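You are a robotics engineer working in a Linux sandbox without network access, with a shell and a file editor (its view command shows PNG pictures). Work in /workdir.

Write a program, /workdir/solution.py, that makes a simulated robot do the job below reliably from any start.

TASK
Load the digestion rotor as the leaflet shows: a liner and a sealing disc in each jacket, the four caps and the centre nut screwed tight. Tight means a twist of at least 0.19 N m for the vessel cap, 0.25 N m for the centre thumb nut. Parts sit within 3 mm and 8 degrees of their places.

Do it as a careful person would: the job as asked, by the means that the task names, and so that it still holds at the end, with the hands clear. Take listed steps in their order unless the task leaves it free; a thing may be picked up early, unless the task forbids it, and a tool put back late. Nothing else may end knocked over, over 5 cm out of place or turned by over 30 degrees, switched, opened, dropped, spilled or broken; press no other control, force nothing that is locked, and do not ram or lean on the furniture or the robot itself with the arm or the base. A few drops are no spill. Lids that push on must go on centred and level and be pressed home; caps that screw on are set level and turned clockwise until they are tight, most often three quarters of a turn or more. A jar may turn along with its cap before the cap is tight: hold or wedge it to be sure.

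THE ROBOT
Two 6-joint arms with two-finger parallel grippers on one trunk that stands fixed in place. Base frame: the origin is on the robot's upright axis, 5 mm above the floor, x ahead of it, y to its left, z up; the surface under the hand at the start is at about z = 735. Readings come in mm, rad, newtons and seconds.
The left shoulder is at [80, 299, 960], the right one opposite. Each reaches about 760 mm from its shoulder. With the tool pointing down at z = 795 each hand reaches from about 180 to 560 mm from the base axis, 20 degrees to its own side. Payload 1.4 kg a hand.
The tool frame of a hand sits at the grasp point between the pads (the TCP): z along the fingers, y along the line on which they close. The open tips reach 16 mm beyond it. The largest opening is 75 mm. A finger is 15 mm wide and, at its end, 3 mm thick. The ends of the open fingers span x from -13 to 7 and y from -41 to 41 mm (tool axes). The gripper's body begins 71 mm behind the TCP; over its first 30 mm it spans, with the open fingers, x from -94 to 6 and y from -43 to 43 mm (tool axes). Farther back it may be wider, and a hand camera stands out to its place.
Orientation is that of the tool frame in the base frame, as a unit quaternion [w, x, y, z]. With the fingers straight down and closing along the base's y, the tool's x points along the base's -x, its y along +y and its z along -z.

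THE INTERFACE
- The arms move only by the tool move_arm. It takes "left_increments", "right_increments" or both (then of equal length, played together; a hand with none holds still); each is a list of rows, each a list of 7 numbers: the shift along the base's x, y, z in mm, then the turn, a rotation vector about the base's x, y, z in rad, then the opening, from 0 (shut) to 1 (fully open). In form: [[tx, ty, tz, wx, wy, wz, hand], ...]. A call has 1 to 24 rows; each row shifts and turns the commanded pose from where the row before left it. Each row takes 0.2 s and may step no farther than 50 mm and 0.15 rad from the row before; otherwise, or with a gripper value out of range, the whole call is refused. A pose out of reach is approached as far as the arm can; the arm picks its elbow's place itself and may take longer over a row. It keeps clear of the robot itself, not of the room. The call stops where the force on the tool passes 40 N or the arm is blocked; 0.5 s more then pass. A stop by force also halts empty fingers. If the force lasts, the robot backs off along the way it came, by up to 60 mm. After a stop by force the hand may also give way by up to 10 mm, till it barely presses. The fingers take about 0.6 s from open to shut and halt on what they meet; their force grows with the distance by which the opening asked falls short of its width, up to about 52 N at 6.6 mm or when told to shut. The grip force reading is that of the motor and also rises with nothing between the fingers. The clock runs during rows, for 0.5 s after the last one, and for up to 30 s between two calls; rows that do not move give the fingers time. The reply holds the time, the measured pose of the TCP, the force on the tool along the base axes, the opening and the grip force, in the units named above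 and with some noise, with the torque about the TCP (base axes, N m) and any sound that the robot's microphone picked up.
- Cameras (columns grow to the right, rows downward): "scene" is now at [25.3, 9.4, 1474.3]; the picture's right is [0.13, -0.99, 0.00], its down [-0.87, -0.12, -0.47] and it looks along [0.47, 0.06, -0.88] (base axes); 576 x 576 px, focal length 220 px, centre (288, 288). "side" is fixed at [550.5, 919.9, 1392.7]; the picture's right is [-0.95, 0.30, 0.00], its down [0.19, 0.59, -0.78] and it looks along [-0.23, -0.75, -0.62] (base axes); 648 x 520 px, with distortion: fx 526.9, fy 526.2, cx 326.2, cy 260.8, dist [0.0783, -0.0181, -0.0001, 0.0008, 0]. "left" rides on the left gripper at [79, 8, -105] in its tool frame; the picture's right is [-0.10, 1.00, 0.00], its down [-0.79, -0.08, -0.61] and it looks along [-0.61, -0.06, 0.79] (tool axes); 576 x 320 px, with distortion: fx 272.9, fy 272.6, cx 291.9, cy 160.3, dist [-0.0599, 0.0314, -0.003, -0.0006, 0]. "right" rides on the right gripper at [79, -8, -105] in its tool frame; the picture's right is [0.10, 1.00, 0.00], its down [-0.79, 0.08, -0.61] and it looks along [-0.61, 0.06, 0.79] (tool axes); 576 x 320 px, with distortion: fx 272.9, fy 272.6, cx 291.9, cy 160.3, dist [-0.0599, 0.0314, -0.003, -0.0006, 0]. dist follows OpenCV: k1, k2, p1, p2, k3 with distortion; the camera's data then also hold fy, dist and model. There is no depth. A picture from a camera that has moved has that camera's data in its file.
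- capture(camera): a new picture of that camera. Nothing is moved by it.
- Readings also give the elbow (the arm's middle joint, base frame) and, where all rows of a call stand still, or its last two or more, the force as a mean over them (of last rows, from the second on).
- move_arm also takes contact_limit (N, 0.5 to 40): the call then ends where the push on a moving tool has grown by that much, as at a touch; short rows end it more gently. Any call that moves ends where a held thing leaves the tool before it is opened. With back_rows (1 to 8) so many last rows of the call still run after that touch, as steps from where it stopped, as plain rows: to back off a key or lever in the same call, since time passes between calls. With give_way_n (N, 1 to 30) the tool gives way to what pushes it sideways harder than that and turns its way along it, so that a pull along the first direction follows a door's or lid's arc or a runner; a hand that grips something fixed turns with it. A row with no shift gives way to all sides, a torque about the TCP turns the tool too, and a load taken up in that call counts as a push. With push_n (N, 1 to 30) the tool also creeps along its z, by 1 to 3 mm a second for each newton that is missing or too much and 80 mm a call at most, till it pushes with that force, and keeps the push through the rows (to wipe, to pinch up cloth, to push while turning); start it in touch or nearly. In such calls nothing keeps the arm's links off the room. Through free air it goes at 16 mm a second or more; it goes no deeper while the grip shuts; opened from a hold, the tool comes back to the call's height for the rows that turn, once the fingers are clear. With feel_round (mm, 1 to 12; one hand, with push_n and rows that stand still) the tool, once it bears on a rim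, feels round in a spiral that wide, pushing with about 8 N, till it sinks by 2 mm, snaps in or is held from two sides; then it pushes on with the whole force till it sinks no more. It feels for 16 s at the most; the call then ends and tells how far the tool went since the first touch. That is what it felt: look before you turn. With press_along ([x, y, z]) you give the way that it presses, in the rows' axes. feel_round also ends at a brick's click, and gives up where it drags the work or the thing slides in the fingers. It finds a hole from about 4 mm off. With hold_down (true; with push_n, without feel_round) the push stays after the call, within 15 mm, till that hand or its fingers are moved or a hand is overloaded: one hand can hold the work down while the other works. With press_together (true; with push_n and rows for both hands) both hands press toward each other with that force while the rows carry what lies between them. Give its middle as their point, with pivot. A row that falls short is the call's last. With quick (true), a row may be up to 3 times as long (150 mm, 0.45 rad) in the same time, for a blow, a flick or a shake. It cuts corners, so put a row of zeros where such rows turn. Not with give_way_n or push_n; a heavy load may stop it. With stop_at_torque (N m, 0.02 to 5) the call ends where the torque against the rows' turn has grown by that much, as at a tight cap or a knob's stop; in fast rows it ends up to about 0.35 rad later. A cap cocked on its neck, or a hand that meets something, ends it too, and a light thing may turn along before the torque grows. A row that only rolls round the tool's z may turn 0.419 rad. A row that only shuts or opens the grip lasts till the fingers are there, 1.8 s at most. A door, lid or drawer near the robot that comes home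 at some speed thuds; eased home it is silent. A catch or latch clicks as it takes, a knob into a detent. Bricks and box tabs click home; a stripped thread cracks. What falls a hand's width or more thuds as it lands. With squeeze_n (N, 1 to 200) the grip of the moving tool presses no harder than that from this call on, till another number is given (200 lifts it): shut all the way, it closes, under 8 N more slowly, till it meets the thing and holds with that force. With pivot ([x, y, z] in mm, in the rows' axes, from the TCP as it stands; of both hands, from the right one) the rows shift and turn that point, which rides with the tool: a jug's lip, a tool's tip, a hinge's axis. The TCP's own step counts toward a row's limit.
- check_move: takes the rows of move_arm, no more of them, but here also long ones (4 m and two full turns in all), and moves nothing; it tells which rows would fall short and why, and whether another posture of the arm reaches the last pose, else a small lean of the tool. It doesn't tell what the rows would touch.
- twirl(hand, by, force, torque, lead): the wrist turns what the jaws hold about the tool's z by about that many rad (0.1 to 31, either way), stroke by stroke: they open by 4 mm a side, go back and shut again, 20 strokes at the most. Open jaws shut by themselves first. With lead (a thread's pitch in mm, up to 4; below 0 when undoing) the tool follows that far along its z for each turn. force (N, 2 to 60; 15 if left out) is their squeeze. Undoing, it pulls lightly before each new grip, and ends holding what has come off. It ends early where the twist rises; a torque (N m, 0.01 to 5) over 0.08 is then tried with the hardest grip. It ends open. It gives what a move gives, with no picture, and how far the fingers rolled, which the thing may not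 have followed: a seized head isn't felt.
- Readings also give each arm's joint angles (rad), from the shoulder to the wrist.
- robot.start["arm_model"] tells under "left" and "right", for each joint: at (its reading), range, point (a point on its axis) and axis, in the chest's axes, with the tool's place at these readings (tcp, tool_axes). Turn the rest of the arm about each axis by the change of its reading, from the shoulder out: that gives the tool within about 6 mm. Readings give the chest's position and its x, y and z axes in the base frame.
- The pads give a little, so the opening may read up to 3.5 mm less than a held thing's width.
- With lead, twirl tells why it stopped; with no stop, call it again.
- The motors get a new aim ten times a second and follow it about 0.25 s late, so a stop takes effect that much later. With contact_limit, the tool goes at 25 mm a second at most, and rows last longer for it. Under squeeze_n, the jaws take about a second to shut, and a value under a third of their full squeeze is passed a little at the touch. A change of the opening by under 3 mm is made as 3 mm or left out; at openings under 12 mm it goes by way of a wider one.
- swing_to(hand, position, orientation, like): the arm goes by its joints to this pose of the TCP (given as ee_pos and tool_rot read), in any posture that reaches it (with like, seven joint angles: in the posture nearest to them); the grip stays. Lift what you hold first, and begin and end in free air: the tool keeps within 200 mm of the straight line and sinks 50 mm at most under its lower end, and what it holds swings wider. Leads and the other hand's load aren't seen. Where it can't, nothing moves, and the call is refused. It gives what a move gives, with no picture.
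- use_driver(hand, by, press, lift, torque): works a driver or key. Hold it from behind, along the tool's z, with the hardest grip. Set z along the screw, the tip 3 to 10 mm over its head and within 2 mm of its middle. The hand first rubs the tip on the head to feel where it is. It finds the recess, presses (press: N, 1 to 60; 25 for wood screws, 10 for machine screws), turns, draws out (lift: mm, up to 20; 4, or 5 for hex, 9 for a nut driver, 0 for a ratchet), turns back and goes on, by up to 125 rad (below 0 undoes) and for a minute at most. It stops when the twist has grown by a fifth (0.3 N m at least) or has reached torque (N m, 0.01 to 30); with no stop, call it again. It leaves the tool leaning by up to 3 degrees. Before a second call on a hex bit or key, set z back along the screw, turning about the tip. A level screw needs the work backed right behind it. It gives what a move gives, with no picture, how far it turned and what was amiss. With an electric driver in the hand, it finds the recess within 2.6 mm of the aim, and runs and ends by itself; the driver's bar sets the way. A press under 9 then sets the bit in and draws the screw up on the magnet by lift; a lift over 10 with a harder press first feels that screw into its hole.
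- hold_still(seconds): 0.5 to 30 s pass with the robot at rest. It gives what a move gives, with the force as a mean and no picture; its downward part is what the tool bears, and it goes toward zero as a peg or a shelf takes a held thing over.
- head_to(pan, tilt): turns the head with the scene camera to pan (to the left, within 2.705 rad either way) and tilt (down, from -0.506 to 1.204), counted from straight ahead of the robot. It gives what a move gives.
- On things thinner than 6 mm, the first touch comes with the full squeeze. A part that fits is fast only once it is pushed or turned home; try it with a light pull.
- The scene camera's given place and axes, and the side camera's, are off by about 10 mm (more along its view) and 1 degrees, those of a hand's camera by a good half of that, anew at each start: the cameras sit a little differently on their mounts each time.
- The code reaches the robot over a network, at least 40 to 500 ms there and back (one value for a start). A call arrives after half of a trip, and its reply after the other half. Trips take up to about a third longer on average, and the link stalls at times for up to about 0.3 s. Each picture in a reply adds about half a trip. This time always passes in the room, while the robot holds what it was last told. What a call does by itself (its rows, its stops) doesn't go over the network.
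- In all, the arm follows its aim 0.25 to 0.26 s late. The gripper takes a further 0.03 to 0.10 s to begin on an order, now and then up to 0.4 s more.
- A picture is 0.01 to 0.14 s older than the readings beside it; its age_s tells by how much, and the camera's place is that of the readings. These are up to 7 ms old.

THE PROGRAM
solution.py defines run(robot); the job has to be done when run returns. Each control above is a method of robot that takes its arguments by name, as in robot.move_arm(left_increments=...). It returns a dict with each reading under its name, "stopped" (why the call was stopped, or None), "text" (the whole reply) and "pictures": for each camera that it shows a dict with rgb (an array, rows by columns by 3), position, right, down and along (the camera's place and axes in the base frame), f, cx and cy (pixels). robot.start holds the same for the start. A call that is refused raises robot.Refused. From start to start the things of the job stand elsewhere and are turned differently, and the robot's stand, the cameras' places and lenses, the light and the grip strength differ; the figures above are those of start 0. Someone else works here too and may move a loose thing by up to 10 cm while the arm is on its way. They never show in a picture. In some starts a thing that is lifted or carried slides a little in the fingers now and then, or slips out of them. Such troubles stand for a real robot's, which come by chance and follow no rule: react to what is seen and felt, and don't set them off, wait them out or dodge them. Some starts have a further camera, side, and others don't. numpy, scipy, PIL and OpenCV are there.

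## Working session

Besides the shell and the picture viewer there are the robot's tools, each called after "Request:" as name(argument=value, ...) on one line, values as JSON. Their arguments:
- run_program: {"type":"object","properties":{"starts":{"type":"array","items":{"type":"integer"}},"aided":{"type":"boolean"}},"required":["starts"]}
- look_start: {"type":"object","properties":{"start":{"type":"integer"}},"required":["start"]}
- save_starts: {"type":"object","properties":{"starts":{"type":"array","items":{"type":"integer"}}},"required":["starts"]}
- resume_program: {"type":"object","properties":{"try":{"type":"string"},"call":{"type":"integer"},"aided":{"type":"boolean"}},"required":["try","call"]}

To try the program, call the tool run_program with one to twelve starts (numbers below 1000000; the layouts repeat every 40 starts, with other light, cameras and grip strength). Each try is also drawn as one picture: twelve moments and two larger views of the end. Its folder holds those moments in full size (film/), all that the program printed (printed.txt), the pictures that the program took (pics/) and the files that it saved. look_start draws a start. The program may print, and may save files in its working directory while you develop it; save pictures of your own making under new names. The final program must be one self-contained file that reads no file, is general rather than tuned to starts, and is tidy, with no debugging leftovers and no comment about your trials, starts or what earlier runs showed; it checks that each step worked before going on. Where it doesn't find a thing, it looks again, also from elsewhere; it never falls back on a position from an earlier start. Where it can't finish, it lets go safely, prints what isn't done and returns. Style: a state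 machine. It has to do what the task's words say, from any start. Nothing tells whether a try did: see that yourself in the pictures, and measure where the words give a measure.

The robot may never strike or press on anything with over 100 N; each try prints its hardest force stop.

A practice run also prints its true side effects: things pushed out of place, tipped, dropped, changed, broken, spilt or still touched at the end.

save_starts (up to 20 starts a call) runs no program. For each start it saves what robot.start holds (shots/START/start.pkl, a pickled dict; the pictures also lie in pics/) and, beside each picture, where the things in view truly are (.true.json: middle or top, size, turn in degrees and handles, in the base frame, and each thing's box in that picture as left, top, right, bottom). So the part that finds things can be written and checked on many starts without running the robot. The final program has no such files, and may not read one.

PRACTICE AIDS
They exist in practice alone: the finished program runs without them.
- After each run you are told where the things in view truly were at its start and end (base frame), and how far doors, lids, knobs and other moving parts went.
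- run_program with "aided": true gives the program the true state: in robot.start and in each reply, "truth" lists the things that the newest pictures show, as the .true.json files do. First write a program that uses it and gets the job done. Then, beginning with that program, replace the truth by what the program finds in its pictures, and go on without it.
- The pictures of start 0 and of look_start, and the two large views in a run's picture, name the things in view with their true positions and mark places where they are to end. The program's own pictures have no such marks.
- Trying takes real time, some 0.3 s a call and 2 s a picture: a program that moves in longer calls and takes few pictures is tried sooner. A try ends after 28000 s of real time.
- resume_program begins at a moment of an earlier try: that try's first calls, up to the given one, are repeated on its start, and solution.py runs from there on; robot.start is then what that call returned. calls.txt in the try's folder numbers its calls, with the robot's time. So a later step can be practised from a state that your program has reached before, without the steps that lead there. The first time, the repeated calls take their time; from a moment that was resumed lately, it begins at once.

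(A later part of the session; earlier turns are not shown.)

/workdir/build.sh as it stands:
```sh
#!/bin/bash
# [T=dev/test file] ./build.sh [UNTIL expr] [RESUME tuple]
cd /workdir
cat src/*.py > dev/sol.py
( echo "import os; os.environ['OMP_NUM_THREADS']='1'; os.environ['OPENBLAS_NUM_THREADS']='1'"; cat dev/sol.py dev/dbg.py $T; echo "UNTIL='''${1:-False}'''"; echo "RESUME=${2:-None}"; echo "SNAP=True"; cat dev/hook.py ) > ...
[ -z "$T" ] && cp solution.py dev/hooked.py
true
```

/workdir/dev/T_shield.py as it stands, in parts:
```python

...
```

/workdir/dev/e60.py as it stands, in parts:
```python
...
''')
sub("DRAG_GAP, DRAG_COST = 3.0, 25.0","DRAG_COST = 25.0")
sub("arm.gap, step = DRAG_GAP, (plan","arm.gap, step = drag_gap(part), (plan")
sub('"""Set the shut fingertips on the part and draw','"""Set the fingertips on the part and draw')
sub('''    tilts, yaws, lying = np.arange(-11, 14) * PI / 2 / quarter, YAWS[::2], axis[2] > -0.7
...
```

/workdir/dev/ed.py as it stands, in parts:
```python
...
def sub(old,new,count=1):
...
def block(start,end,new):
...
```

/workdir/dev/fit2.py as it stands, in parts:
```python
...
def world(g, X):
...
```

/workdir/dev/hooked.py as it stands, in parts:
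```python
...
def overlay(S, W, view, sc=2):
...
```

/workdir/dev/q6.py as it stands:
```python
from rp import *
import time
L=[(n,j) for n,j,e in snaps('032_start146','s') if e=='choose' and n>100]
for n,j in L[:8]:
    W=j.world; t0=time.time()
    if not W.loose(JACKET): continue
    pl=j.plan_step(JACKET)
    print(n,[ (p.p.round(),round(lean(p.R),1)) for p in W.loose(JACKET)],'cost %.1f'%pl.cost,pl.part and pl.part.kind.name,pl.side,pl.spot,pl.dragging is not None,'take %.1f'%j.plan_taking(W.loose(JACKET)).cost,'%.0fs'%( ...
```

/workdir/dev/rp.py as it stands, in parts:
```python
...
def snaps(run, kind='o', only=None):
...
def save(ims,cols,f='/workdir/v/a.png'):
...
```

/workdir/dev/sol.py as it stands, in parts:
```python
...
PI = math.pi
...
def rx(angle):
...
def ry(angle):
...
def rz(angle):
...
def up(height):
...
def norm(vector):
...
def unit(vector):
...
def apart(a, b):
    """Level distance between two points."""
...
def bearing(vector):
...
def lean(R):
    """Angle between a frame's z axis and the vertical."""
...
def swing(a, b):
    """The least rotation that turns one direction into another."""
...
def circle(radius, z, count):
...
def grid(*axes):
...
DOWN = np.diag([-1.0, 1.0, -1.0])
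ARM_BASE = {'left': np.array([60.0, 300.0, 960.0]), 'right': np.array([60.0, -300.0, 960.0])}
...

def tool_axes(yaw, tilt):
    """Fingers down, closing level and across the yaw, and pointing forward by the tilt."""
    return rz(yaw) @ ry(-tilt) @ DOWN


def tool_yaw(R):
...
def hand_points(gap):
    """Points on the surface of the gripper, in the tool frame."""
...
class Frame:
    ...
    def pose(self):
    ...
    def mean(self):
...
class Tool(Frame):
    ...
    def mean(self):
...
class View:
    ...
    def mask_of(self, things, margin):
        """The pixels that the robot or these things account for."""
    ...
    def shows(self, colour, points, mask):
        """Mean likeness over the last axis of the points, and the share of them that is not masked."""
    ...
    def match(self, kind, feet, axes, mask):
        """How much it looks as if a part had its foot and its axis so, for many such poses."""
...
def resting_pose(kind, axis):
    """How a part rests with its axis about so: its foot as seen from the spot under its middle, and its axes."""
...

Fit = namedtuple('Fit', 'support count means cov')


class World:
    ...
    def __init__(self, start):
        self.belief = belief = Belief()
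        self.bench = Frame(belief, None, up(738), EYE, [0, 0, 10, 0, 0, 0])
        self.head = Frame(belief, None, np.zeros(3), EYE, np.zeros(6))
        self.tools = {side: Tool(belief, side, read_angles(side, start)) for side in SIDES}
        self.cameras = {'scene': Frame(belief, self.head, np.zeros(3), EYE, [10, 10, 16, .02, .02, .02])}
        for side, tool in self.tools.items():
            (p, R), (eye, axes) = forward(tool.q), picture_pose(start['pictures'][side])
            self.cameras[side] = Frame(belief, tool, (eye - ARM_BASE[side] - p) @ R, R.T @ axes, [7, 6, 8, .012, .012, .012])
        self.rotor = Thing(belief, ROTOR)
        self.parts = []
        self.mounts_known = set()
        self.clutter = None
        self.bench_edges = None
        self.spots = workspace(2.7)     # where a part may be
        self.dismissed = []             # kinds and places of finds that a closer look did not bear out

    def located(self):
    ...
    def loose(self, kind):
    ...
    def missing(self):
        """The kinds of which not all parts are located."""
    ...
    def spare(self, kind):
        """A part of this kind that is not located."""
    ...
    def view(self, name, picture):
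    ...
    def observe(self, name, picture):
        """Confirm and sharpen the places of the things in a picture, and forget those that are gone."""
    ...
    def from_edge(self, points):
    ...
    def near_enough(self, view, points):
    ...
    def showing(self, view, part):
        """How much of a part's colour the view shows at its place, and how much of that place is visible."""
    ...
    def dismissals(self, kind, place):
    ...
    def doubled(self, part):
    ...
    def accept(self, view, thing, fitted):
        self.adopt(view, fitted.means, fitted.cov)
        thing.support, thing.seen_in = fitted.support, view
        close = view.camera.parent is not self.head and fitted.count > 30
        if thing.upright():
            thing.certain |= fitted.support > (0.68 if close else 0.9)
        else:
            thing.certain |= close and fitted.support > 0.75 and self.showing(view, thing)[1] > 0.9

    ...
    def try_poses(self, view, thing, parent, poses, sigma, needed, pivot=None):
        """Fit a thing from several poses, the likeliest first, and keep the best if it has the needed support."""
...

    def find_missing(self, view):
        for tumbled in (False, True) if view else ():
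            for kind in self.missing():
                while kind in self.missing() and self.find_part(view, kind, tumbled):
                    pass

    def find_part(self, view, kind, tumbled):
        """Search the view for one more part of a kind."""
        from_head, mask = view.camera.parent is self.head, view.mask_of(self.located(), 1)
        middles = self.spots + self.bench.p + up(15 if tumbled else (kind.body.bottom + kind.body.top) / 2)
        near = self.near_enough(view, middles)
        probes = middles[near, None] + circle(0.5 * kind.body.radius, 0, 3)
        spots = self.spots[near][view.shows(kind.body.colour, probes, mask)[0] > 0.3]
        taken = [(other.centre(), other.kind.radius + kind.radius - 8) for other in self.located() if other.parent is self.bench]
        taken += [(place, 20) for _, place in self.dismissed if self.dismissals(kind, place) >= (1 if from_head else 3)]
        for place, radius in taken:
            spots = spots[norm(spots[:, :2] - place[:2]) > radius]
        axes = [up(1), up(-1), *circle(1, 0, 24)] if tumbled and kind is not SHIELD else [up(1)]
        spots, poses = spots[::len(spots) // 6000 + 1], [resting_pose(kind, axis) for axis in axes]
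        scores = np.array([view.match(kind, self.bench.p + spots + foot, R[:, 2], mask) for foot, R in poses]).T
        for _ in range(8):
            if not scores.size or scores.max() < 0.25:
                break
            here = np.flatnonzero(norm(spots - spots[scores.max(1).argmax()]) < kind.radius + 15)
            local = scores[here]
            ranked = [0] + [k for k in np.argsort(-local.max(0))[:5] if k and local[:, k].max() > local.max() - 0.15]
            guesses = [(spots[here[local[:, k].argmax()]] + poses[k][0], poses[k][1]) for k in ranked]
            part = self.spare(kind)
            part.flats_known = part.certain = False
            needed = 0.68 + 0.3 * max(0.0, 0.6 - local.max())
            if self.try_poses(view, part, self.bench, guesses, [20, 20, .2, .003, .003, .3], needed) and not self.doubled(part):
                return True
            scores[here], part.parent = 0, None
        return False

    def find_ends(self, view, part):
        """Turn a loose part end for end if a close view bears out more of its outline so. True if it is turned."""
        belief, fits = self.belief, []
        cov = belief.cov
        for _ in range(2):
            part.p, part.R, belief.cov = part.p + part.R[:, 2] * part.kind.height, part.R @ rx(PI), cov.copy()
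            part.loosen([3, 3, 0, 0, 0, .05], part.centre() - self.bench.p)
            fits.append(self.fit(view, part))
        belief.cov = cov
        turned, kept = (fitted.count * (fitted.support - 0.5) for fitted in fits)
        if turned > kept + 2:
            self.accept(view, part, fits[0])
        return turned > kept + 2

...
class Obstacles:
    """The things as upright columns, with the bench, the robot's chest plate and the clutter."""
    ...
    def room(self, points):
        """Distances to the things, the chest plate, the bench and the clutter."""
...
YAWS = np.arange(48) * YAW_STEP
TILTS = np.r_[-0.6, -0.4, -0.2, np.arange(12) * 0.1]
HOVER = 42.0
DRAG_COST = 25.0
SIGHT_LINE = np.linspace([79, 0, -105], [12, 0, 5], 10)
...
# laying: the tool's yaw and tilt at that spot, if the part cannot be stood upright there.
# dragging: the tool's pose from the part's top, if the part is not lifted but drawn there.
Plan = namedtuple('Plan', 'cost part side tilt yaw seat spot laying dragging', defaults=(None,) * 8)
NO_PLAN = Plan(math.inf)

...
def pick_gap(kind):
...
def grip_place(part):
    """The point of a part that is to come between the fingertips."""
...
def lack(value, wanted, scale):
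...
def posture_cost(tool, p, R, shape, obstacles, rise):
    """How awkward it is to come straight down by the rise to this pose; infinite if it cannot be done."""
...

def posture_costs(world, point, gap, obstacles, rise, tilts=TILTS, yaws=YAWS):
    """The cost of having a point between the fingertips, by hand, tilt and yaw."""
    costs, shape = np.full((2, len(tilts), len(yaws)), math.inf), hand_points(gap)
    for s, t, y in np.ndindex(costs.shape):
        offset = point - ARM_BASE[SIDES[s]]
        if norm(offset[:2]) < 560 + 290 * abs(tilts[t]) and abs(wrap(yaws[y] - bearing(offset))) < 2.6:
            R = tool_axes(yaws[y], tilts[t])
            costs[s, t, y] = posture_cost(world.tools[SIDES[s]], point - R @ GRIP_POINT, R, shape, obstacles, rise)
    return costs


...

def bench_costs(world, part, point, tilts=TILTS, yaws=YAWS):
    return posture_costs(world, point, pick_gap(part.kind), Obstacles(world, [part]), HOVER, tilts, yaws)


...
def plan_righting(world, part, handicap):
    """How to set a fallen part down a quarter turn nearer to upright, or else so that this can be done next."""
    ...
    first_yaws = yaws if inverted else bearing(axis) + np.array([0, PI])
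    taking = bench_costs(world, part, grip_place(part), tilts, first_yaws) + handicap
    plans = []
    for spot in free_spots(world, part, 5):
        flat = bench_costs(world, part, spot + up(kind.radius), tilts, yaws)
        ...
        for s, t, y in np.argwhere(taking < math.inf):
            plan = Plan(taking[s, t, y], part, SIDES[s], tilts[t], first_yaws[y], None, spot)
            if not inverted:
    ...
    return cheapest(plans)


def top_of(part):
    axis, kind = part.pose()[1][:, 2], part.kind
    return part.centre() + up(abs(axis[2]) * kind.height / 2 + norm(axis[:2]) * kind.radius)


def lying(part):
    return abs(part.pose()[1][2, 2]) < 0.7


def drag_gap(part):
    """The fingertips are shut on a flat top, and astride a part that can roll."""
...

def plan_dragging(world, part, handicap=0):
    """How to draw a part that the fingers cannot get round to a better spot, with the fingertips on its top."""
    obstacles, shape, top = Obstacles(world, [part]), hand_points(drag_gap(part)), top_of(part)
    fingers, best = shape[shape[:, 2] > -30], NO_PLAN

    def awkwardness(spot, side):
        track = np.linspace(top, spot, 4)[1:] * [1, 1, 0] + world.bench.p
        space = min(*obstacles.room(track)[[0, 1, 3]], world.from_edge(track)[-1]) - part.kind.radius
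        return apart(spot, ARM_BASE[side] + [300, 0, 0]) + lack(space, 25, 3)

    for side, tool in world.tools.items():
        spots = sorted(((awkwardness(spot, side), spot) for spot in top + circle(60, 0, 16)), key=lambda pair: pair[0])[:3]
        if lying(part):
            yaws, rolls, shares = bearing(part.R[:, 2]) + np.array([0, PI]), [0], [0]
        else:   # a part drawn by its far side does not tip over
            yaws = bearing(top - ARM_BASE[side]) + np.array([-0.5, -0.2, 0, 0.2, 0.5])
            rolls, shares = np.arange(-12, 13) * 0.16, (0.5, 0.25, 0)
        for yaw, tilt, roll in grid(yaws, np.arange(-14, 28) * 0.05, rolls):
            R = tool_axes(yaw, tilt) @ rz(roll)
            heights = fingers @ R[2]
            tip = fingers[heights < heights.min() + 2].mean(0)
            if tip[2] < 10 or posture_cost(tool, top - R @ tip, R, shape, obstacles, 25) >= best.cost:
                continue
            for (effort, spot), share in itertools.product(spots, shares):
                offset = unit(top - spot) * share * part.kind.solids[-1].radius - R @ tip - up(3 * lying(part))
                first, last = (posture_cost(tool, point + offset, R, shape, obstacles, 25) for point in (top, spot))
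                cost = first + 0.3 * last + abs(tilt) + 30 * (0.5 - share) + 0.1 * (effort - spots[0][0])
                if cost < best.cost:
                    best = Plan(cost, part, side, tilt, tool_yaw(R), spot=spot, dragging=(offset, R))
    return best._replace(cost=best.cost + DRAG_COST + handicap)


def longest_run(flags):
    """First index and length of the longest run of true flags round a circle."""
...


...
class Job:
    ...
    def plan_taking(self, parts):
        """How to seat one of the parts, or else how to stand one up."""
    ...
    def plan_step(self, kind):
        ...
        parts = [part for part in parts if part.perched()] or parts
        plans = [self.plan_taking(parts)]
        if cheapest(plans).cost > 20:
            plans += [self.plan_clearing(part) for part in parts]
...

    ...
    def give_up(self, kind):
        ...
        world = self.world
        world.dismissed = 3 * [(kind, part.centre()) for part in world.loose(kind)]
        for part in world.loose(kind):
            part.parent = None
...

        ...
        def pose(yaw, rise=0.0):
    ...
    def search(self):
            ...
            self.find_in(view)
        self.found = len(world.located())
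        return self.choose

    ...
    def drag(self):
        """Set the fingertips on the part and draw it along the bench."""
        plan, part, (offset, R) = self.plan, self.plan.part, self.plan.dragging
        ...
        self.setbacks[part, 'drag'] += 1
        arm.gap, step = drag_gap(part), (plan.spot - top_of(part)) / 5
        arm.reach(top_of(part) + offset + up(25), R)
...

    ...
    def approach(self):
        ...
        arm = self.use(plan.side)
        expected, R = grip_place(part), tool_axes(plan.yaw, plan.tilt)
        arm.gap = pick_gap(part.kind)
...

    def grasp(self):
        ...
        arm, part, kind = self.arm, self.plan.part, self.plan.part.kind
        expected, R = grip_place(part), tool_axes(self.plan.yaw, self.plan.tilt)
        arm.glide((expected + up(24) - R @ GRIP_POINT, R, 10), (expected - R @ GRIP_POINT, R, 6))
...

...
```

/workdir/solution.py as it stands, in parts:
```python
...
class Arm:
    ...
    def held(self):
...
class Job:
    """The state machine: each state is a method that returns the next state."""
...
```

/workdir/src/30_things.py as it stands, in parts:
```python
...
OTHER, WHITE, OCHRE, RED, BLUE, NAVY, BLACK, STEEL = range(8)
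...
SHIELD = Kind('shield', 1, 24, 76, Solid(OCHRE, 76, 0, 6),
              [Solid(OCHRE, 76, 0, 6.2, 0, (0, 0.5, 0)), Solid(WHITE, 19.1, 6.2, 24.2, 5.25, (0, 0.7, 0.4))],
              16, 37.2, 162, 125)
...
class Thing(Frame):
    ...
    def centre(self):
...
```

```bash
cd /workdir/dev && cat > e61.py <<'EOF'
from ed import *
block('''def lying(part):''','''def longest_run''','''def plan_dragging(world, part, handicap=0):
    """How to draw a part that the fingers cannot get round to a better spot, with the shut fingertips on its top."""
    obstacles, shape, top = Obstacles(world, [part]), hand_points(DRAG_GAP), top_of(part)
    fingers, best = shape[shape[:, 2] > -30], NO_PLAN

    def awkwardness(spot, side):
        track = np.linspace(top, spot, 4)[1:] * [1, 1, 0] + world.bench.p
        space = min(*obstacles.room(track)[[0, 1, 3]], world.from_edge(track)[-1]) - part.kind.radius
        return apart(spot, ARM_BASE[side] + [300, 0, 0]) + lack(space, 25, 3)

    for side, tool in world.tools.items():
        spots = sorted(((awkwardness(spot, side), spot) for spot in top + circle(60, 0, 16)), key=lambda pair: pair[0])[:3]
        for skew, tilt, roll in grid((-0.5, -0.2, 0, 0.2, 0.5), np.arange(-14, 28) * 0.05, np.arange(-12, 13) * 0.16):
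            R = tool_axes(bearing(top - ARM_BASE[side]) + skew, tilt) @ rz(roll)
            heights = fingers @ R[2]
            tip = fingers[heights < heights.min() + 2].mean(0)
            if tip[2] < 10 or posture_cost(tool, top - R @ tip, R, shape, obstacles, 25) >= best.cost:
                continue
            for effort, spot in spots:
                for share in (0.5, 0.25, 0):    # a part drawn by its far side does not tip over
                    offset = unit(top - spot) * share * part.kind.solids[-1].radius - R @ tip
                    first, last = (posture_cost(tool, point + offset, R, shape, obstacles, 25) for point in (top, spot))
                    cost = first + 0.3 * last + abs(tilt) + 30 * (0.5 - share) + 0.1 * (effort - spots[0][0])
                    if cost < best.cost:
                        best = Plan(cost, part, side, tilt, tool_yaw(R), spot=spot, dragging=(offset, R))
    return best._replace(cost=best.cost + DRAG_COST + handicap)


''')
sub("DRAG_COST = 25.0","DRAG_GAP, DRAG_COST = 3.0, 25.0")
sub("arm.gap, step = drag_gap(part), (plan","arm.gap, step = DRAG_GAP, (plan")
sub('"""Set the fingertips on the part and draw','"""Set the shut fingertips on the part and draw')
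sub('''def tool_axes(yaw, tilt):
    """Fingers down, closing level and across the yaw, and pointing forward by the tilt."""
    return rz(yaw) @ ry(-tilt) @ DOWN
''','''def tool_axes(yaw, tilt, bank=0.0):
    """Fingers down and closing across the yaw, pointing forward by the tilt and to the left by the bank."""
    return rz(yaw) @ rx(bank) @ ry(-tilt) @ DOWN
''')
sub('''# dragging: the tool's pose from the part's top, if the part is not lifted but drawn there.
Plan = namedtuple('Plan', 'cost part side tilt yaw seat spot laying dragging', defaults=(None,) * 8)''','''# dragging: the tool's pose from the part's top, if the part is not lifted but drawn there.
# bank: how far the tool is turned about the axis of a lying part to take it.
Plan = namedtuple('Plan', 'cost part side tilt yaw seat spot laying dragging bank', defaults=(None,) * 8 + (0.0,))''')
sub('''def posture_costs(world, point, gap, obstacles, rise, tilts=TILTS, yaws=YAWS):''','''def posture_costs(world, point, gap, obstacles, rise, tilts=TILTS, yaws=YAWS, bank=0.0):''')
sub("560 + 290 * abs(tilts[t]) and","560 + 290 * math.hypot(tilts[t], bank) and")
sub("R = tool_axes(yaws[y], tilts[t])","R = tool_axes(yaws[y], tilts[t], bank)")
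sub('''def bench_costs(world, part, point, tilts=TILTS, yaws=YAWS):
    return posture_costs(world, point, pick_gap(part.kind), Obstacles(world, [part]), HOVER, tilts, yaws)''','''def bench_costs(world, part, point, *angles):
    return posture_costs(world, point, pick_gap(part.kind), Obstacles(world, [part]), HOVER, *angles)''')
sub('''    taking = bench_costs(world, part, grip_place(part), tilts, first_yaws) + handicap
    plans = []
''','''    banks = np.zeros(1) if inverted else np.arange(-4, 5) * 0.12
    taking = np.array([bench_costs(world, part, grip_place(part), tilts, first_yaws, bank) + 25 * bank ** 2 for bank in banks])
    banks, taking, plans = banks[taking.argmin(0)], taking.min(0) + handicap, []
''')
sub("first_yaws[y], None, spot)","first_yaws[y], None, spot, bank=banks[s, t, y])")
sub("grip_place(part), tool_axes(plan.yaw, plan.tilt)","grip_place(part), tool_axes(plan.yaw, plan.tilt, plan.bank)")
sub("grip_place(part), tool_axes(self.plan.yaw, self.plan.tilt)","grip_place(part), tool_axes(self.plan.yaw, self.plan.tilt, self.plan.bank)")
EOF
python e61.py && cd .. && ./build.sh "spy.n>2200" && cd dev && sed -i "s/pl.dragging is not None,/pl.dragging is not None,pl.bank,pl.tilt,pl.laying,/" q6.py && python q6.py
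```

```text
114 [(array([600., 290.,  20.]), 1.6)] cost 13.2 jacket left [415.  300.  729.9] False 0.24 0.5890486225480862 None take 13.2 5s
124 [(array([595., 290.,  20.]), 1.6)] cost 13.3 jacket left [460.  330.  729.9] False 0.24 0.4908738521234052 None take 13.3 5s
136 [(array([606., 277.,  20.]), 1.6)] cost 13.7 jacket left [ 400.  -315.   729.9] False -0.24 -0.39269908169872414 None take 13.7 5s
146 [(array([598., 277.,  20.]), 1.6)] cost 13.5 jacket left [ 400. -315.  730.] False -0.24 -0.39269908169872414 None take 13.5 5s
149 [(array([600., 352.,  20.]), 1.6)] cost 10.9 jacket left [415. 300. 730.] False -0.12 0.09817477042468103 (np.float64(5.759586531581287), np.float64(0.09817477042468103)) take 10.9 5s
159 [(array([609., 356.,  20.]), 1.6)] cost 12.7 jacket left [415.  300.  730.1] False -0.24 0.19634954084936207 (np.float64(6.021385919380436), np.float64(0.19634954084936207)) take 12.7 5s
169 [(array([598., 357.,  20.]), 1.6)] cost 10.9 jacket left [460.  330.  730.1] False -0.12 0.19634954084936207 (np.float64(6.021385919380436), np.float64(0.19634954084936207)) take 10.9 5s
```

```bash
cd /workdir/dev && cat > e62.py <<'EOF'
from ed import *
sub('''Fit = namedtuple('Fit', 'support count means cov')
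''','''def trial_poses(kind, stance):
    """The poses to try for a part that stands upright, has fallen over, or is propped up by something else."""
    if stance != PROPPED:
        fallen = [up(-1), *circle(1, 0, 24)] if stance == FALLEN and kind is not SHIELD else []
        return [resting_pose(kind, axis) for axis in [up(1), *fallen]]
    leans, heights = (np.arange(1, 4) * 0.35, (5, 120)) if kind is SHIELD else (np.arange(1, 8) * PI / 8, (10,))
    axes = [up(1), *np.vstack([circle(math.sin(angle), math.cos(angle), 12) for angle in leans])]
    return [(up(height + half_height(kind, axis)) - axis * kind.height / 2, swing(up(1), axis))
            for height in heights for axis in axes]


def half_height(kind, axis):
    return abs(axis[2]) * kind.height / 2 + norm(axis[:2]) * kind.radius


STANDING, FALLEN, PROPPED = range(3)
Fit = namedtuple('Fit', 'support count means cov')
''')
sub('''    axis, kind = part.pose()[1][:, 2], part.kind
    return part.centre() + up(abs(axis[2]) * kind.height / 2 + norm(axis[:2]) * kind.radius)
''','''    return part.centre() + up(half_height(part.kind, part.pose()[1][:, 2]))
''')
sub('''        self.dismissed = []             # kinds''','''        self.stances = (STANDING, FALLEN)
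        self.dismissed = []             # kinds''')
sub("fitted.support > 0.75 and self.showing(view, thing)[1] > 0.9","fitted.support > 0.75 and (PROPPED in self.stances or self.showing(view, thing)[1] > 0.9)")
block('''    def find_missing(self, view):''','''    def find_ends(''','''    def find_missing(self, view):
        for stance in self.stances if view else ():
            for kind in self.missing():
                while kind in self.missing() and self.find_part(view, kind, stance):
                    pass

    def find_part(self, view, kind, stance):
        """Search the view for one more part of a kind."""
        body, from_head, propped = kind.body, view.camera.parent is self.head, stance == PROPPED
        alike = (BLUE, NAVY) if body.colour == BLUE else (body.colour,)
        mask = view.mask_of([other for other in self.located()
                             if not propped or any(solid.colour in alike for solid in other.kind.solids)], 1)
        level = (body.bottom + body.top) / 2 if stance == STANDING else 15
        middles = self.spots + self.bench.p + up(level)
        near = self.near_enough(view, middles)
        spots = self.spots[near][view.shows(body.colour, middles[near, None] + circle(body.radius / 2, 0, 3), mask)[0] > 0.3]
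        taken = [(other.centre(), other.kind.radius + kind.radius - 8) for other in self.located()
                 if other.parent is self.bench and not propped]
        taken += [(place, 20) for _, place in self.dismissed if self.dismissals(kind, place) >= (1 if from_head else 3)]
        for place, radius in taken:
            spots = spots[norm(spots[:, :2] - place[:2]) > radius]
        spots, poses = spots[::len(spots) // 6000 + 1], trial_poses(kind, stance)
        sights = spots + self.bench.p + up(level) - view.eye
        slants = propped * sights / sights[:, 2:] * [1, 1, 0]
        feet = [spots + foot + slants * (foot[2] + R[2, 2] * kind.height / 2 - level) for foot, R in poses]
        scores = np.array([view.match(kind, self.bench.p + places, R[:, 2], mask) for places, (_, R) in zip(feet, poses)]).T
        sigma = [20, 20, 20, .3, .3, .3] if propped else [20, 20, .2, .003, .003, .3]
        for _ in range(8):
            if not scores.size or scores.max() < 0.25:
                break
            here = np.flatnonzero(norm(spots - spots[scores.max(1).argmax()]) < kind.radius + 15)
            local = scores[here]
            ranked = [0] + [k for k in np.argsort(-local.max(0))[:5 + 5 * propped] if k and local[:, k].max() > local.max() - 0.15]
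            guesses = [(feet[k][here[local[:, k].argmax()]], poses[k][1]) for k in ranked]
            part = self.spare(kind)
            part.flats_known = part.certain = False
            needed = 0.68 + 0.08 * propped + 0.3 * max(0.0, 0.6 - local.max())
            if self.try_poses(view, part, self.bench, guesses, sigma, needed) and not self.doubled(part):
                return True
            scores[here], part.parent = 0, None
        return False

''')
sub('''        world.dismissed = 3 * [(kind, part.centre()) for part in world.loose(kind)]
''','''        world.stances = (STANDING, FALLEN, PROPPED)
        world.dismissed = 3 * [(kind, part.centre()) for part in world.loose(kind)]
''')
sub('''        self.found = len(world.located())
''','''        self.found, world.stances = len(world.located()), (STANDING, FALLEN)
''')
sub('''        plans = [self.plan_taking(parts)]
''','''        plans = [self.plan_taking(parts)] if parts else []
''')
EOF
python e62.py && cd .. && ./build.sh "spy.n>2200" && cd dev && tail -30 ../runs/033_start84/out.txt | cut -c1-170 | grep -v " move " | head -20; ls ../runs/033_start84 | tail -5
```

```text
   #364 look left cpu0.0 bench 740.5 rotor [452.5  -5.8] -1.726
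      found missing ['shield'] cpu0.1
   #367 look right cpu0.0 bench 740.5 rotor [452.5  -5.8] -1.726
      found missing ['shield'] cpu0.0
   #370 look left cpu0.0 bench 740.5 rotor [452.5  -5.8] -1.726
      found missing ['shield'] cpu0.0
   #372 look left cpu0.0 bench 740.5 rotor [452.5  -5.8] -1.726
      found missing ['shield'] cpu0.1
   #375 look right cpu0.0 bench 740.5 rotor [452.5  -5.8] -1.726
      found missing ['shield'] cpu0.0
== #375 t771 w564 choose
quit
bias
[array([ 0.4, -0.2,  0.6,  0. , -0. ,  0. ]), array([ 0.5, -0.6, -3.8,  0. , -0. , -0. ])]
errors
[[-11.6  16.2 -13.3 -64.1 -42.  -24.5]
 [  0.   -0.1   1.7   1.5   5.3   0. ]
 [ -3.2  -0.2   0.1  -0.7  -0.6   0.1]
 [ -0.    0.   -0.   -0.   -0.   -0. ]]
[[-22.3   8.5 -27.4 126.4 -20.9  30.3]
v0364.jpg
v0367.jpg
v0370.jpg
v0372.jpg
v0375.jpg
```

```bash
cd /workdir/dev && cat > q8.py <<'EOF'
from rp import *
import time
ims=[]
for n,j,(name,pic,a,k,truth) in snaps('033_start84','o',set(range(100,190))):
    W=j.world
    if SHIELD not in W.missing(): continue
    v=W.observe(name,pic); W.stances=(0,1,2); t0=time.time(); W.find_missing(v)
    sh=W.loose(SHIELD); tr=[(t['centre'],t['tilt']) for t in truth or [] if 'shield' in t['name']]
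    if tr or sh: print(n,name,[(s.centre(),round(np.degrees(lean(s.R))),round(s.support,2),s.certain) for s in sh],tr,'%.1f'%(time.time()-t0))
    if sh and len(ims)<4: ims.append(overlay(S,W,v,1)[:320] if name!='scene' else overlay(S,W,v,1)[100:420])
save(ims,2)
EOF
python q8.py | sed 's/np.float64//g' | head -30
```

```text
104 scene [(array([430.7, -45.5, 837.1]), 65, 0.99, False)] [([423.0, -35.0, 845.0], 65)] 0.6
107 scene [(array([430.2, -45.9, 838.5]), 67, 0.96, False)] [([423.0, -35.0, 845.0], 65)] 0.6
109 right [] [([423.0, -35.0, 845.0], 65)] 3.4
111 right [] [([423.0, -35.0, 845.0], 65)] 4.0
113 right [] [([423.0, -35.0, 845.0], 65)] 3.2
115 right [] [([423.0, -35.0, 845.0], 65)] 5.1
117 right [] [([423.0, -35.0, 845.0], 65)] 4.6
119 right [] [([423.0, -35.0, 845.0], 65)] 1.3
121 right [] [([423.0, -35.0, 845.0], 65)] 0.4
124 left [] [([423.0, -35.0, 845.0], 65)] 0.8
126 left [] [([423.0, -35.0, 845.0], 65)] 0.1
128 left [] [([423.0, -35.0, 845.0], 65)] 0.1
130 left [] [([423.0, -35.0, 845.0], 65)] 0.1
135 right [] [([423.0, -35.0, 845.0], 65)] 0.1
137 right [] [([423.0, -35.0, 845.0], 65)] 0.1
139 right [] [([423.0, -35.0, 845.0], 65)] 0.1
141 right [] [([423.0, -35.0, 845.0], 65)] 0.1
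145 left [] [([423.0, -35.0, 845.0], 65)] 1.0
147 left [] [([423.0, -35.0, 845.0], 65)] 0.1
151 right [] [([423.0, -35.0, 845.0], 65)] 0.1
154 right [] [([423.0, -35.0, 845.0], 65)] 0.1
157 right [] [([423.0, -35.0, 845.0], 65)] 0.1
160 right [] [([423.0, -35.0, 845.0], 65)] 0.1
163 right [] [([423.0, -35.0, 845.0], 65)] 0.1
166 right [] [([423.0, -35.0, 845.0], 65)] 0.1
170 left [] [([423.0, -35.0, 845.0], 65)] 0.3
173 right [] [([423.0, -35.0, 845.0], 65)] 0.1
176 left [] [([423.0, -35.0, 845.0], 65)] 0.1
179 left [] [([402.0, -113.0, 769.0], 14)] 0.1
182 left [] [([402.0, -113.0, 769.0], 14)] 0.1
```

```bash
cd /workdir/dev && cat > e63.py <<'EOF'
from ed import *
sub('''    if stance != PROPPED:
        fallen = [up(-1), *circle(1, 0, 24)] if stance == FALLEN and kind is not SHIELD else []
        return [resting_pose(kind, axis) for axis in [up(1), *fallen]]
''','''    if stance != PROPPED:
        return [resting_pose(kind, axis) for axis in [up(1)] + [up(-1), *circle(1, 0, 24)] * (stance == FALLEN)]
''')
sub('''self.find_part(view, kind, stance):
''','''self.find_part(view, kind, PROPPED if stance and kind is SHIELD else stance):
''')
EOF
python e63.py
cat > T_drop.py <<'EOF'

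_rng = None; _count = [None]; _ndrop = Counter()
_grasp, _init = Job.grasp, Job.__init__
def grasp(self):
    global _rng
    _rng = _rng or np.random.default_rng(int(self.robot.start['left_ee_pos'][0] * 1000))
    part = self.plan.part
    _count[0] = int(_rng.integers(4, 12)) if _rng.random() < (PDROP if self.plan.seat else 0.1) and _ndrop[part] < NDROP else None
    return _grasp(self)
Job.grasp = grasp
class _Dropper:
    def __init__(s, r, job): s.r, s.job = r, job
    def __getattr__(s, n): return getattr(s.r, n)
    def move_arm(s, **kw):
        key = next(k for k in kw if 'incr' in k); rows = kw[key]; part = s.job.arm.held()
        if part and _count[0] is not None and rows[0][6] == 0:
            if _count[0] < len(rows):
                k = _count[0]; _count[0] = None; _ndrop[part] += 1
                rows = rows[:k] + [r[:6] + [(part.kind.width + 8) / 75] for r in (rows[k:k + 2] + [[0] * 7])[:2]] + [[0] * 6 + [(part.kind.width + 8) / 75], [0] * 7]
                d = dict(s.r.move_arm(**{key: rows})); d['stopped'] = 'TESTDROP the held thing ' + part.kind.name
                return d
            _count[0] -= len(rows)
        return s.r.move_arm(**kw)
def _init2(self, robot):
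    _init(self, robot)
    for a in self.arms.values(): a.robot = _Dropper(robot, self)
Job.__init__ = _init2
PDROP, NDROP = 0.5, 1
EOF
cat > T_noscrew.py <<'EOF'

def screw(self):
    self.tight.add(self.plan.part)
    return self.choose
Job.screw = screw
EOF
cd .. && T="dev/T_shield.py dev/T_drop.py" ./build.sh "spy.n>420" && sed -i 's/^PDROP, NDROP = 0.5, 1/PDROP, NDROP = 0.0, 1/' solution.py
```

```text
(no output)
```

Request:
run_program(starts=[84,153,155,37], aided=true)

```text
start 84: the program ran to its end; ended at 677 s after 421 calls; force stops 0; side effects: mw shield is still touched; picture: runs/034_start84/film.png
truly, at the start (base frame, mm): pressure jacket middle [303.0, 433.0, 779.0], turned 6.0 degrees; sample liner middle [522.0, 442.0, 775.0], turned -99.0 degrees; sealing disc middle [458.0, 168.0, 748.0], turned -117.0 degrees; pressure jacket middle [417.0, 413.0, 779.0], turned 76.0 degrees; sample liner middle [342.0, 265.0, 775.0], turned -74.0 degrees; sealing disc middle [399.0, 226.0, 748.0], turned 78.0 degrees; pressure jacket middle [273.0, 238.0, 779.0], turned -72.0 degrees; sample liner middle [299.0, 333.0, 775.0], turned -150.0 degrees; sealing disc middle [385.0, -189.0, 748.0], turned 31.0 degrees; pressure jacket middle [619.0, 225.0, 779.0], turned -70.0 degrees; sample liner middle [609.0, 63.0, 775.0], turned -89.0 degrees; sealing disc middle [267.0, -294.0, 748.0], turned -2.0 degrees; rotor shield middle [513.0, -255.0, 751.0], turned -173.0 degrees; vessel cap middle [539.0, -409.0, 758.0], turned -165.0 degrees; vessel cap middle [300.0, -162.0, 758.0], turned -166.0 degrees; vessel cap middle [428.0, -457.0, 758.0], turned -91.0 degrees
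truly, at the end (base frame, mm): pressure jacket middle [303.0, 433.0, 779.0], turned 6.0 degrees; sample liner middle [522.0, 442.0, 775.0], turned -99.0 degrees; sealing disc middle [458.0, 168.0, 748.0], turned -117.0 degrees; pressure jacket middle [417.0, 413.0, 779.0], turned 76.0 degrees; sample liner middle [342.0, 265.0, 775.0], turned -74.0 degrees; sealing disc middle [399.0, 226.0, 748.0], turned 78.0 degrees; pressure jacket middle [273.0, 238.0, 779.0], turned -72.0 degrees; sample liner middle [299.0, 333.0, 775.0], turned -150.0 degrees; sealing disc middle [385.0, -189.0, 748.0], turned 31.0 degrees; pressure jacket middle [619.0, 225.0, 779.0], turned -70.0 degrees; sample liner middle [609.0, 63.0, 775.0], turned -89.0 degrees; sealing disc middle [267.0, -294.0, 748.0], turned -2.0 degrees; rotor shield middle [452.0, 13.0, 916.0], turned -71.0 degrees; vessel cap middle [539.0, -409.0, 758.0], turned -165.0 degrees; vessel cap middle [300.0, -162.0, 758.0], turned -166.0 degrees; vessel cap middle [428.0, -457.0, 758.0], turned -91.0 degrees
t677 w720 n421 [0, 0, 0, 0, 0, 0] 0 survey1 search1 choose5 approa5 grasp5 carry5 align20 insert20 releas2 check2 set_do2

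start 153: the program ran to its end; ended at 585 s after 347 calls; force stops 0; side effects: none; picture: runs/034_start153/film.png
truly, at the start (base frame, mm): pressure jacket middle [529.0, 100.0, 783.0], turned 171.0 degrees; sample liner middle [526.0, 317.0, 779.0], turned -77.0 degrees; sealing disc middle [503.0, 191.0, 752.0], turned 176.0 degrees; pressure jacket middle [418.0, 170.0, 783.0], turned 167.0 degrees; sample liner middle [659.0, 311.0, 779.0], turned 22.0 degrees; sealing disc middle [652.0, -84.0, 752.0], turned -56.0 degrees; pressure jacket middle [327.0, 391.0, 783.0], turned 105.0 degrees; sample liner middle [538.0, 433.0, 779.0], turned 125.0 degrees; sealing disc middle [413.0, 371.0, 752.0], turned 12.0 degrees; pressure jacket middle [455.0, 246.0, 783.0], turned -82.0 degrees; sample liner middle [353.0, 13.0, 779.0], turned 169.0 degrees; sealing disc middle [345.0, 104.0, 752.0], turned 92.0 degrees; rotor shield middle [522.0, -216.0, 755.0], turned -2.0 degrees; vessel cap middle [314.0, -99.0, 762.0], turned -14.0 degrees; vessel cap middle [656.0, -220.0, 762.0], turned -46.0 degrees; vessel cap middle [363.0, -186.0, 762.0], turned 66.0 degrees
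truly, at the end (base frame, mm): pressure jacket middle [529.0, 100.0, 783.0], turned 171.0 degrees; sample liner middle [526.0, 317.0, 779.0], turned -77.0 degrees; sealing disc middle [503.0, 191.0, 752.0], turned 176.0 degrees; pressure jacket middle [418.0, 170.0, 783.0], turned 167.0 degrees; sample liner middle [659.0, 311.0, 779.0], turned 22.0 degrees; sealing disc middle [652.0, -84.0, 752.0], turned -56.0 degrees; pressure jacket middle [327.0, 391.0, 783.0], turned 105.0 degrees; sample liner middle [538.0, 433.0, 779.0], turned 125.0 degrees; sealing disc middle [413.0, 371.0, 752.0], turned 12.0 degrees; pressure jacket middle [455.0, 246.0, 783.0], turned -82.0 degrees; sample liner middle [353.0, 13.0, 779.0], turned 169.0 degrees; sealing disc middle [345.0, 104.0, 752.0], turned 92.0 degrees; rotor shield middle [526.0, -33.0, 879.0], turned 48.0 degrees; vessel cap middle [314.0, -99.0, 762.0], turned -14.0 degrees; vessel cap middle [656.0, -220.0, 762.0], turned -46.0 degrees; vessel cap middle [363.0, -186.0, 762.0], turned 66.0 degrees
t585 w737 n347 [0, 0, 0, 0, 1, 0] 0 survey1 search1 choose6 approa5 grasp5 carry5 align16 insert16 releas4 check4 set_do1 finish1 report1

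start 155: the program ran to its end; ended at 749 s after 426 calls; force stops 0; side effects: mw shield is still touched; picture: runs/034_start155/film.png
truly, at the start (base frame, mm): pressure jacket middle [638.0, 123.0, 788.0], turned -59.0 degrees; sample liner middle [560.0, 138.0, 784.0], turned 118.0 degrees; sealing disc middle [346.0, -107.0, 757.0], turned -78.0 degrees; pressure jacket middle [663.0, -90.0, 788.0], turned 151.0 degrees; sample liner middle [491.0, 63.0, 784.0], turned 3.0 degrees; sealing disc middle [622.0, -208.0, 757.0], turned -84.0 degrees; pressure jacket middle [429.0, 198.0, 788.0], turned 136.0 degrees; sample liner middle [683.0, 216.0, 784.0], turned 64.0 degrees; sealing disc middle [411.0, -261.0, 757.0], turned 107.0 degrees; pressure jacket middle [356.0, 237.0, 788.0], turned 27.0 degrees; sample liner middle [371.0, -24.0, 784.0], turned 81.0 degrees; sealing disc middle [350.0, -426.0, 757.0], turned 143.0 degrees; rotor shield middle [619.0, -359.0, 760.0], turned 79.0 degrees; vessel cap middle [487.0, -642.0, 767.0], turned -61.0 degrees; vessel cap middle [523.0, -524.0, 767.0], turned -23.0 degrees; vessel cap middle [349.0, -647.0, 767.0], turned 3.0 degrees
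truly, at the end (base frame, mm): pressure jacket middle [638.0, 123.0, 788.0], turned -59.0 degrees; sample liner middle [560.0, 138.0, 784.0], turned 118.0 degrees; sealing disc middle [346.0, -107.0, 757.0], turned -78.0 degrees; pressure jacket middle [663.0, -90.0, 788.0], turned 151.0 degrees; sample liner middle [491.0, 63.0, 784.0], turned 3.0 degrees; sealing disc middle [622.0, -208.0, 757.0], turned -84.0 degrees; pressure jacket middle [429.0, 198.0, 788.0], turned 136.0 degrees; sample liner middle [683.0, 216.0, 784.0], turned 64.0 degrees; sealing disc middle [411.0, -261.0, 757.0], turned 107.0 degrees; pressure jacket middle [356.0, 237.0, 788.0], turned 27.0 degrees; sample liner middle [371.0, -24.0, 784.0], turned 81.0 degrees; sealing disc middle [350.0, -426.0, 757.0], turned 143.0 degrees; rotor shield middle [511.0, -124.0, 923.0], turned 120.0 degrees; vessel cap middle [487.0, -642.0, 767.0], turned -61.0 degrees; vessel cap middle [523.0, -524.0, 767.0], turned -23.0 degrees; vessel cap middle [349.0, -647.0, 767.0], turned 3.0 degrees
t749 w806 n426 [0, 0, 0, 0, 0, 0] 0 survey1 search2 choose6 approa5 grasp4 carry4 align20 insert20 releas2 check2 set_do1

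start 37: the program ran to its end; ended at 767 s after 423 calls; force stops 0; side effects: mw shield is still touched; picture: runs/034_start37/film.png
truly, at the start (base frame, mm): pressure jacket middle [314.0, 115.0, 785.0], turned -109.0 degrees; sample liner middle [567.0, 393.0, 781.0], turned 113.0 degrees; sealing disc middle [253.0, -192.0, 754.0], turned -106.0 degrees; pressure jacket middle [288.0, 21.0, 785.0], turned 59.0 degrees; sample liner middle [363.0, 206.0, 781.0], turned -142.0 degrees; sealing disc middle [238.0, 201.0, 754.0], turned 177.0 degrees; pressure jacket middle [241.0, 104.0, 785.0], turned -161.0 degrees; sample liner middle [602.0, 256.0, 781.0], turned -83.0 degrees; sealing disc middle [276.0, -116.0, 754.0], turned -68.0 degrees; pressure jacket middle [363.0, 272.0, 785.0], turned -120.0 degrees; sample liner middle [288.0, 259.0, 781.0], turned -148.0 degrees; sealing disc middle [197.0, -190.0, 754.0], turned 63.0 degrees; rotor shield middle [403.0, -249.0, 757.0], turned 3.0 degrees; vessel cap middle [393.0, -388.0, 764.0], turned 0.0 degrees; vessel cap middle [261.0, -504.0, 764.0], turned -59.0 degrees; vessel cap middle [560.0, -223.0, 764.0], turned 91.0 degrees
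truly, at the end (base frame, mm): pressure jacket middle [314.0, 115.0, 785.0], turned -109.0 degrees; sample liner middle [567.0, 393.0, 781.0], turned 113.0 degrees; sealing disc middle [253.0, -192.0, 754.0], turned -106.0 degrees; pressure jacket middle [288.0, 21.0, 785.0], turned 59.0 degrees; sample liner middle [363.0, 206.0, 781.0], turned -142.0 degrees; sealing disc middle [238.0, 201.0, 754.0], turned 177.0 degrees; pressure jacket middle [241.0, 104.0, 785.0], turned -161.0 degrees; sample liner middle [602.0, 256.0, 781.0], turned -83.0 degrees; sealing disc middle [276.0, -116.0, 754.0], turned -68.0 degrees; pressure jacket middle [363.0, 272.0, 785.0], turned -120.0 degrees; sample liner middle [288.0, 259.0, 781.0], turned -148.0 degrees; sealing disc middle [197.0, -190.0, 754.0], turned 63.0 degrees; rotor shield middle [430.0, -65.0, 925.0], turned 31.0 degrees; vessel cap middle [393.0, -388.0, 764.0], turned 0.0 degrees; vessel cap middle [261.0, -504.0, 764.0], turned -59.0 degrees; vessel cap middle [560.0, -223.0, 764.0], turned 91.0 degrees
t767 w866 n423 [0, 0, 0, 0, 0, 0] 0 survey1 search1 choose5 approa5 grasp5 carry5 align19 insert18 releas4 check4
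```

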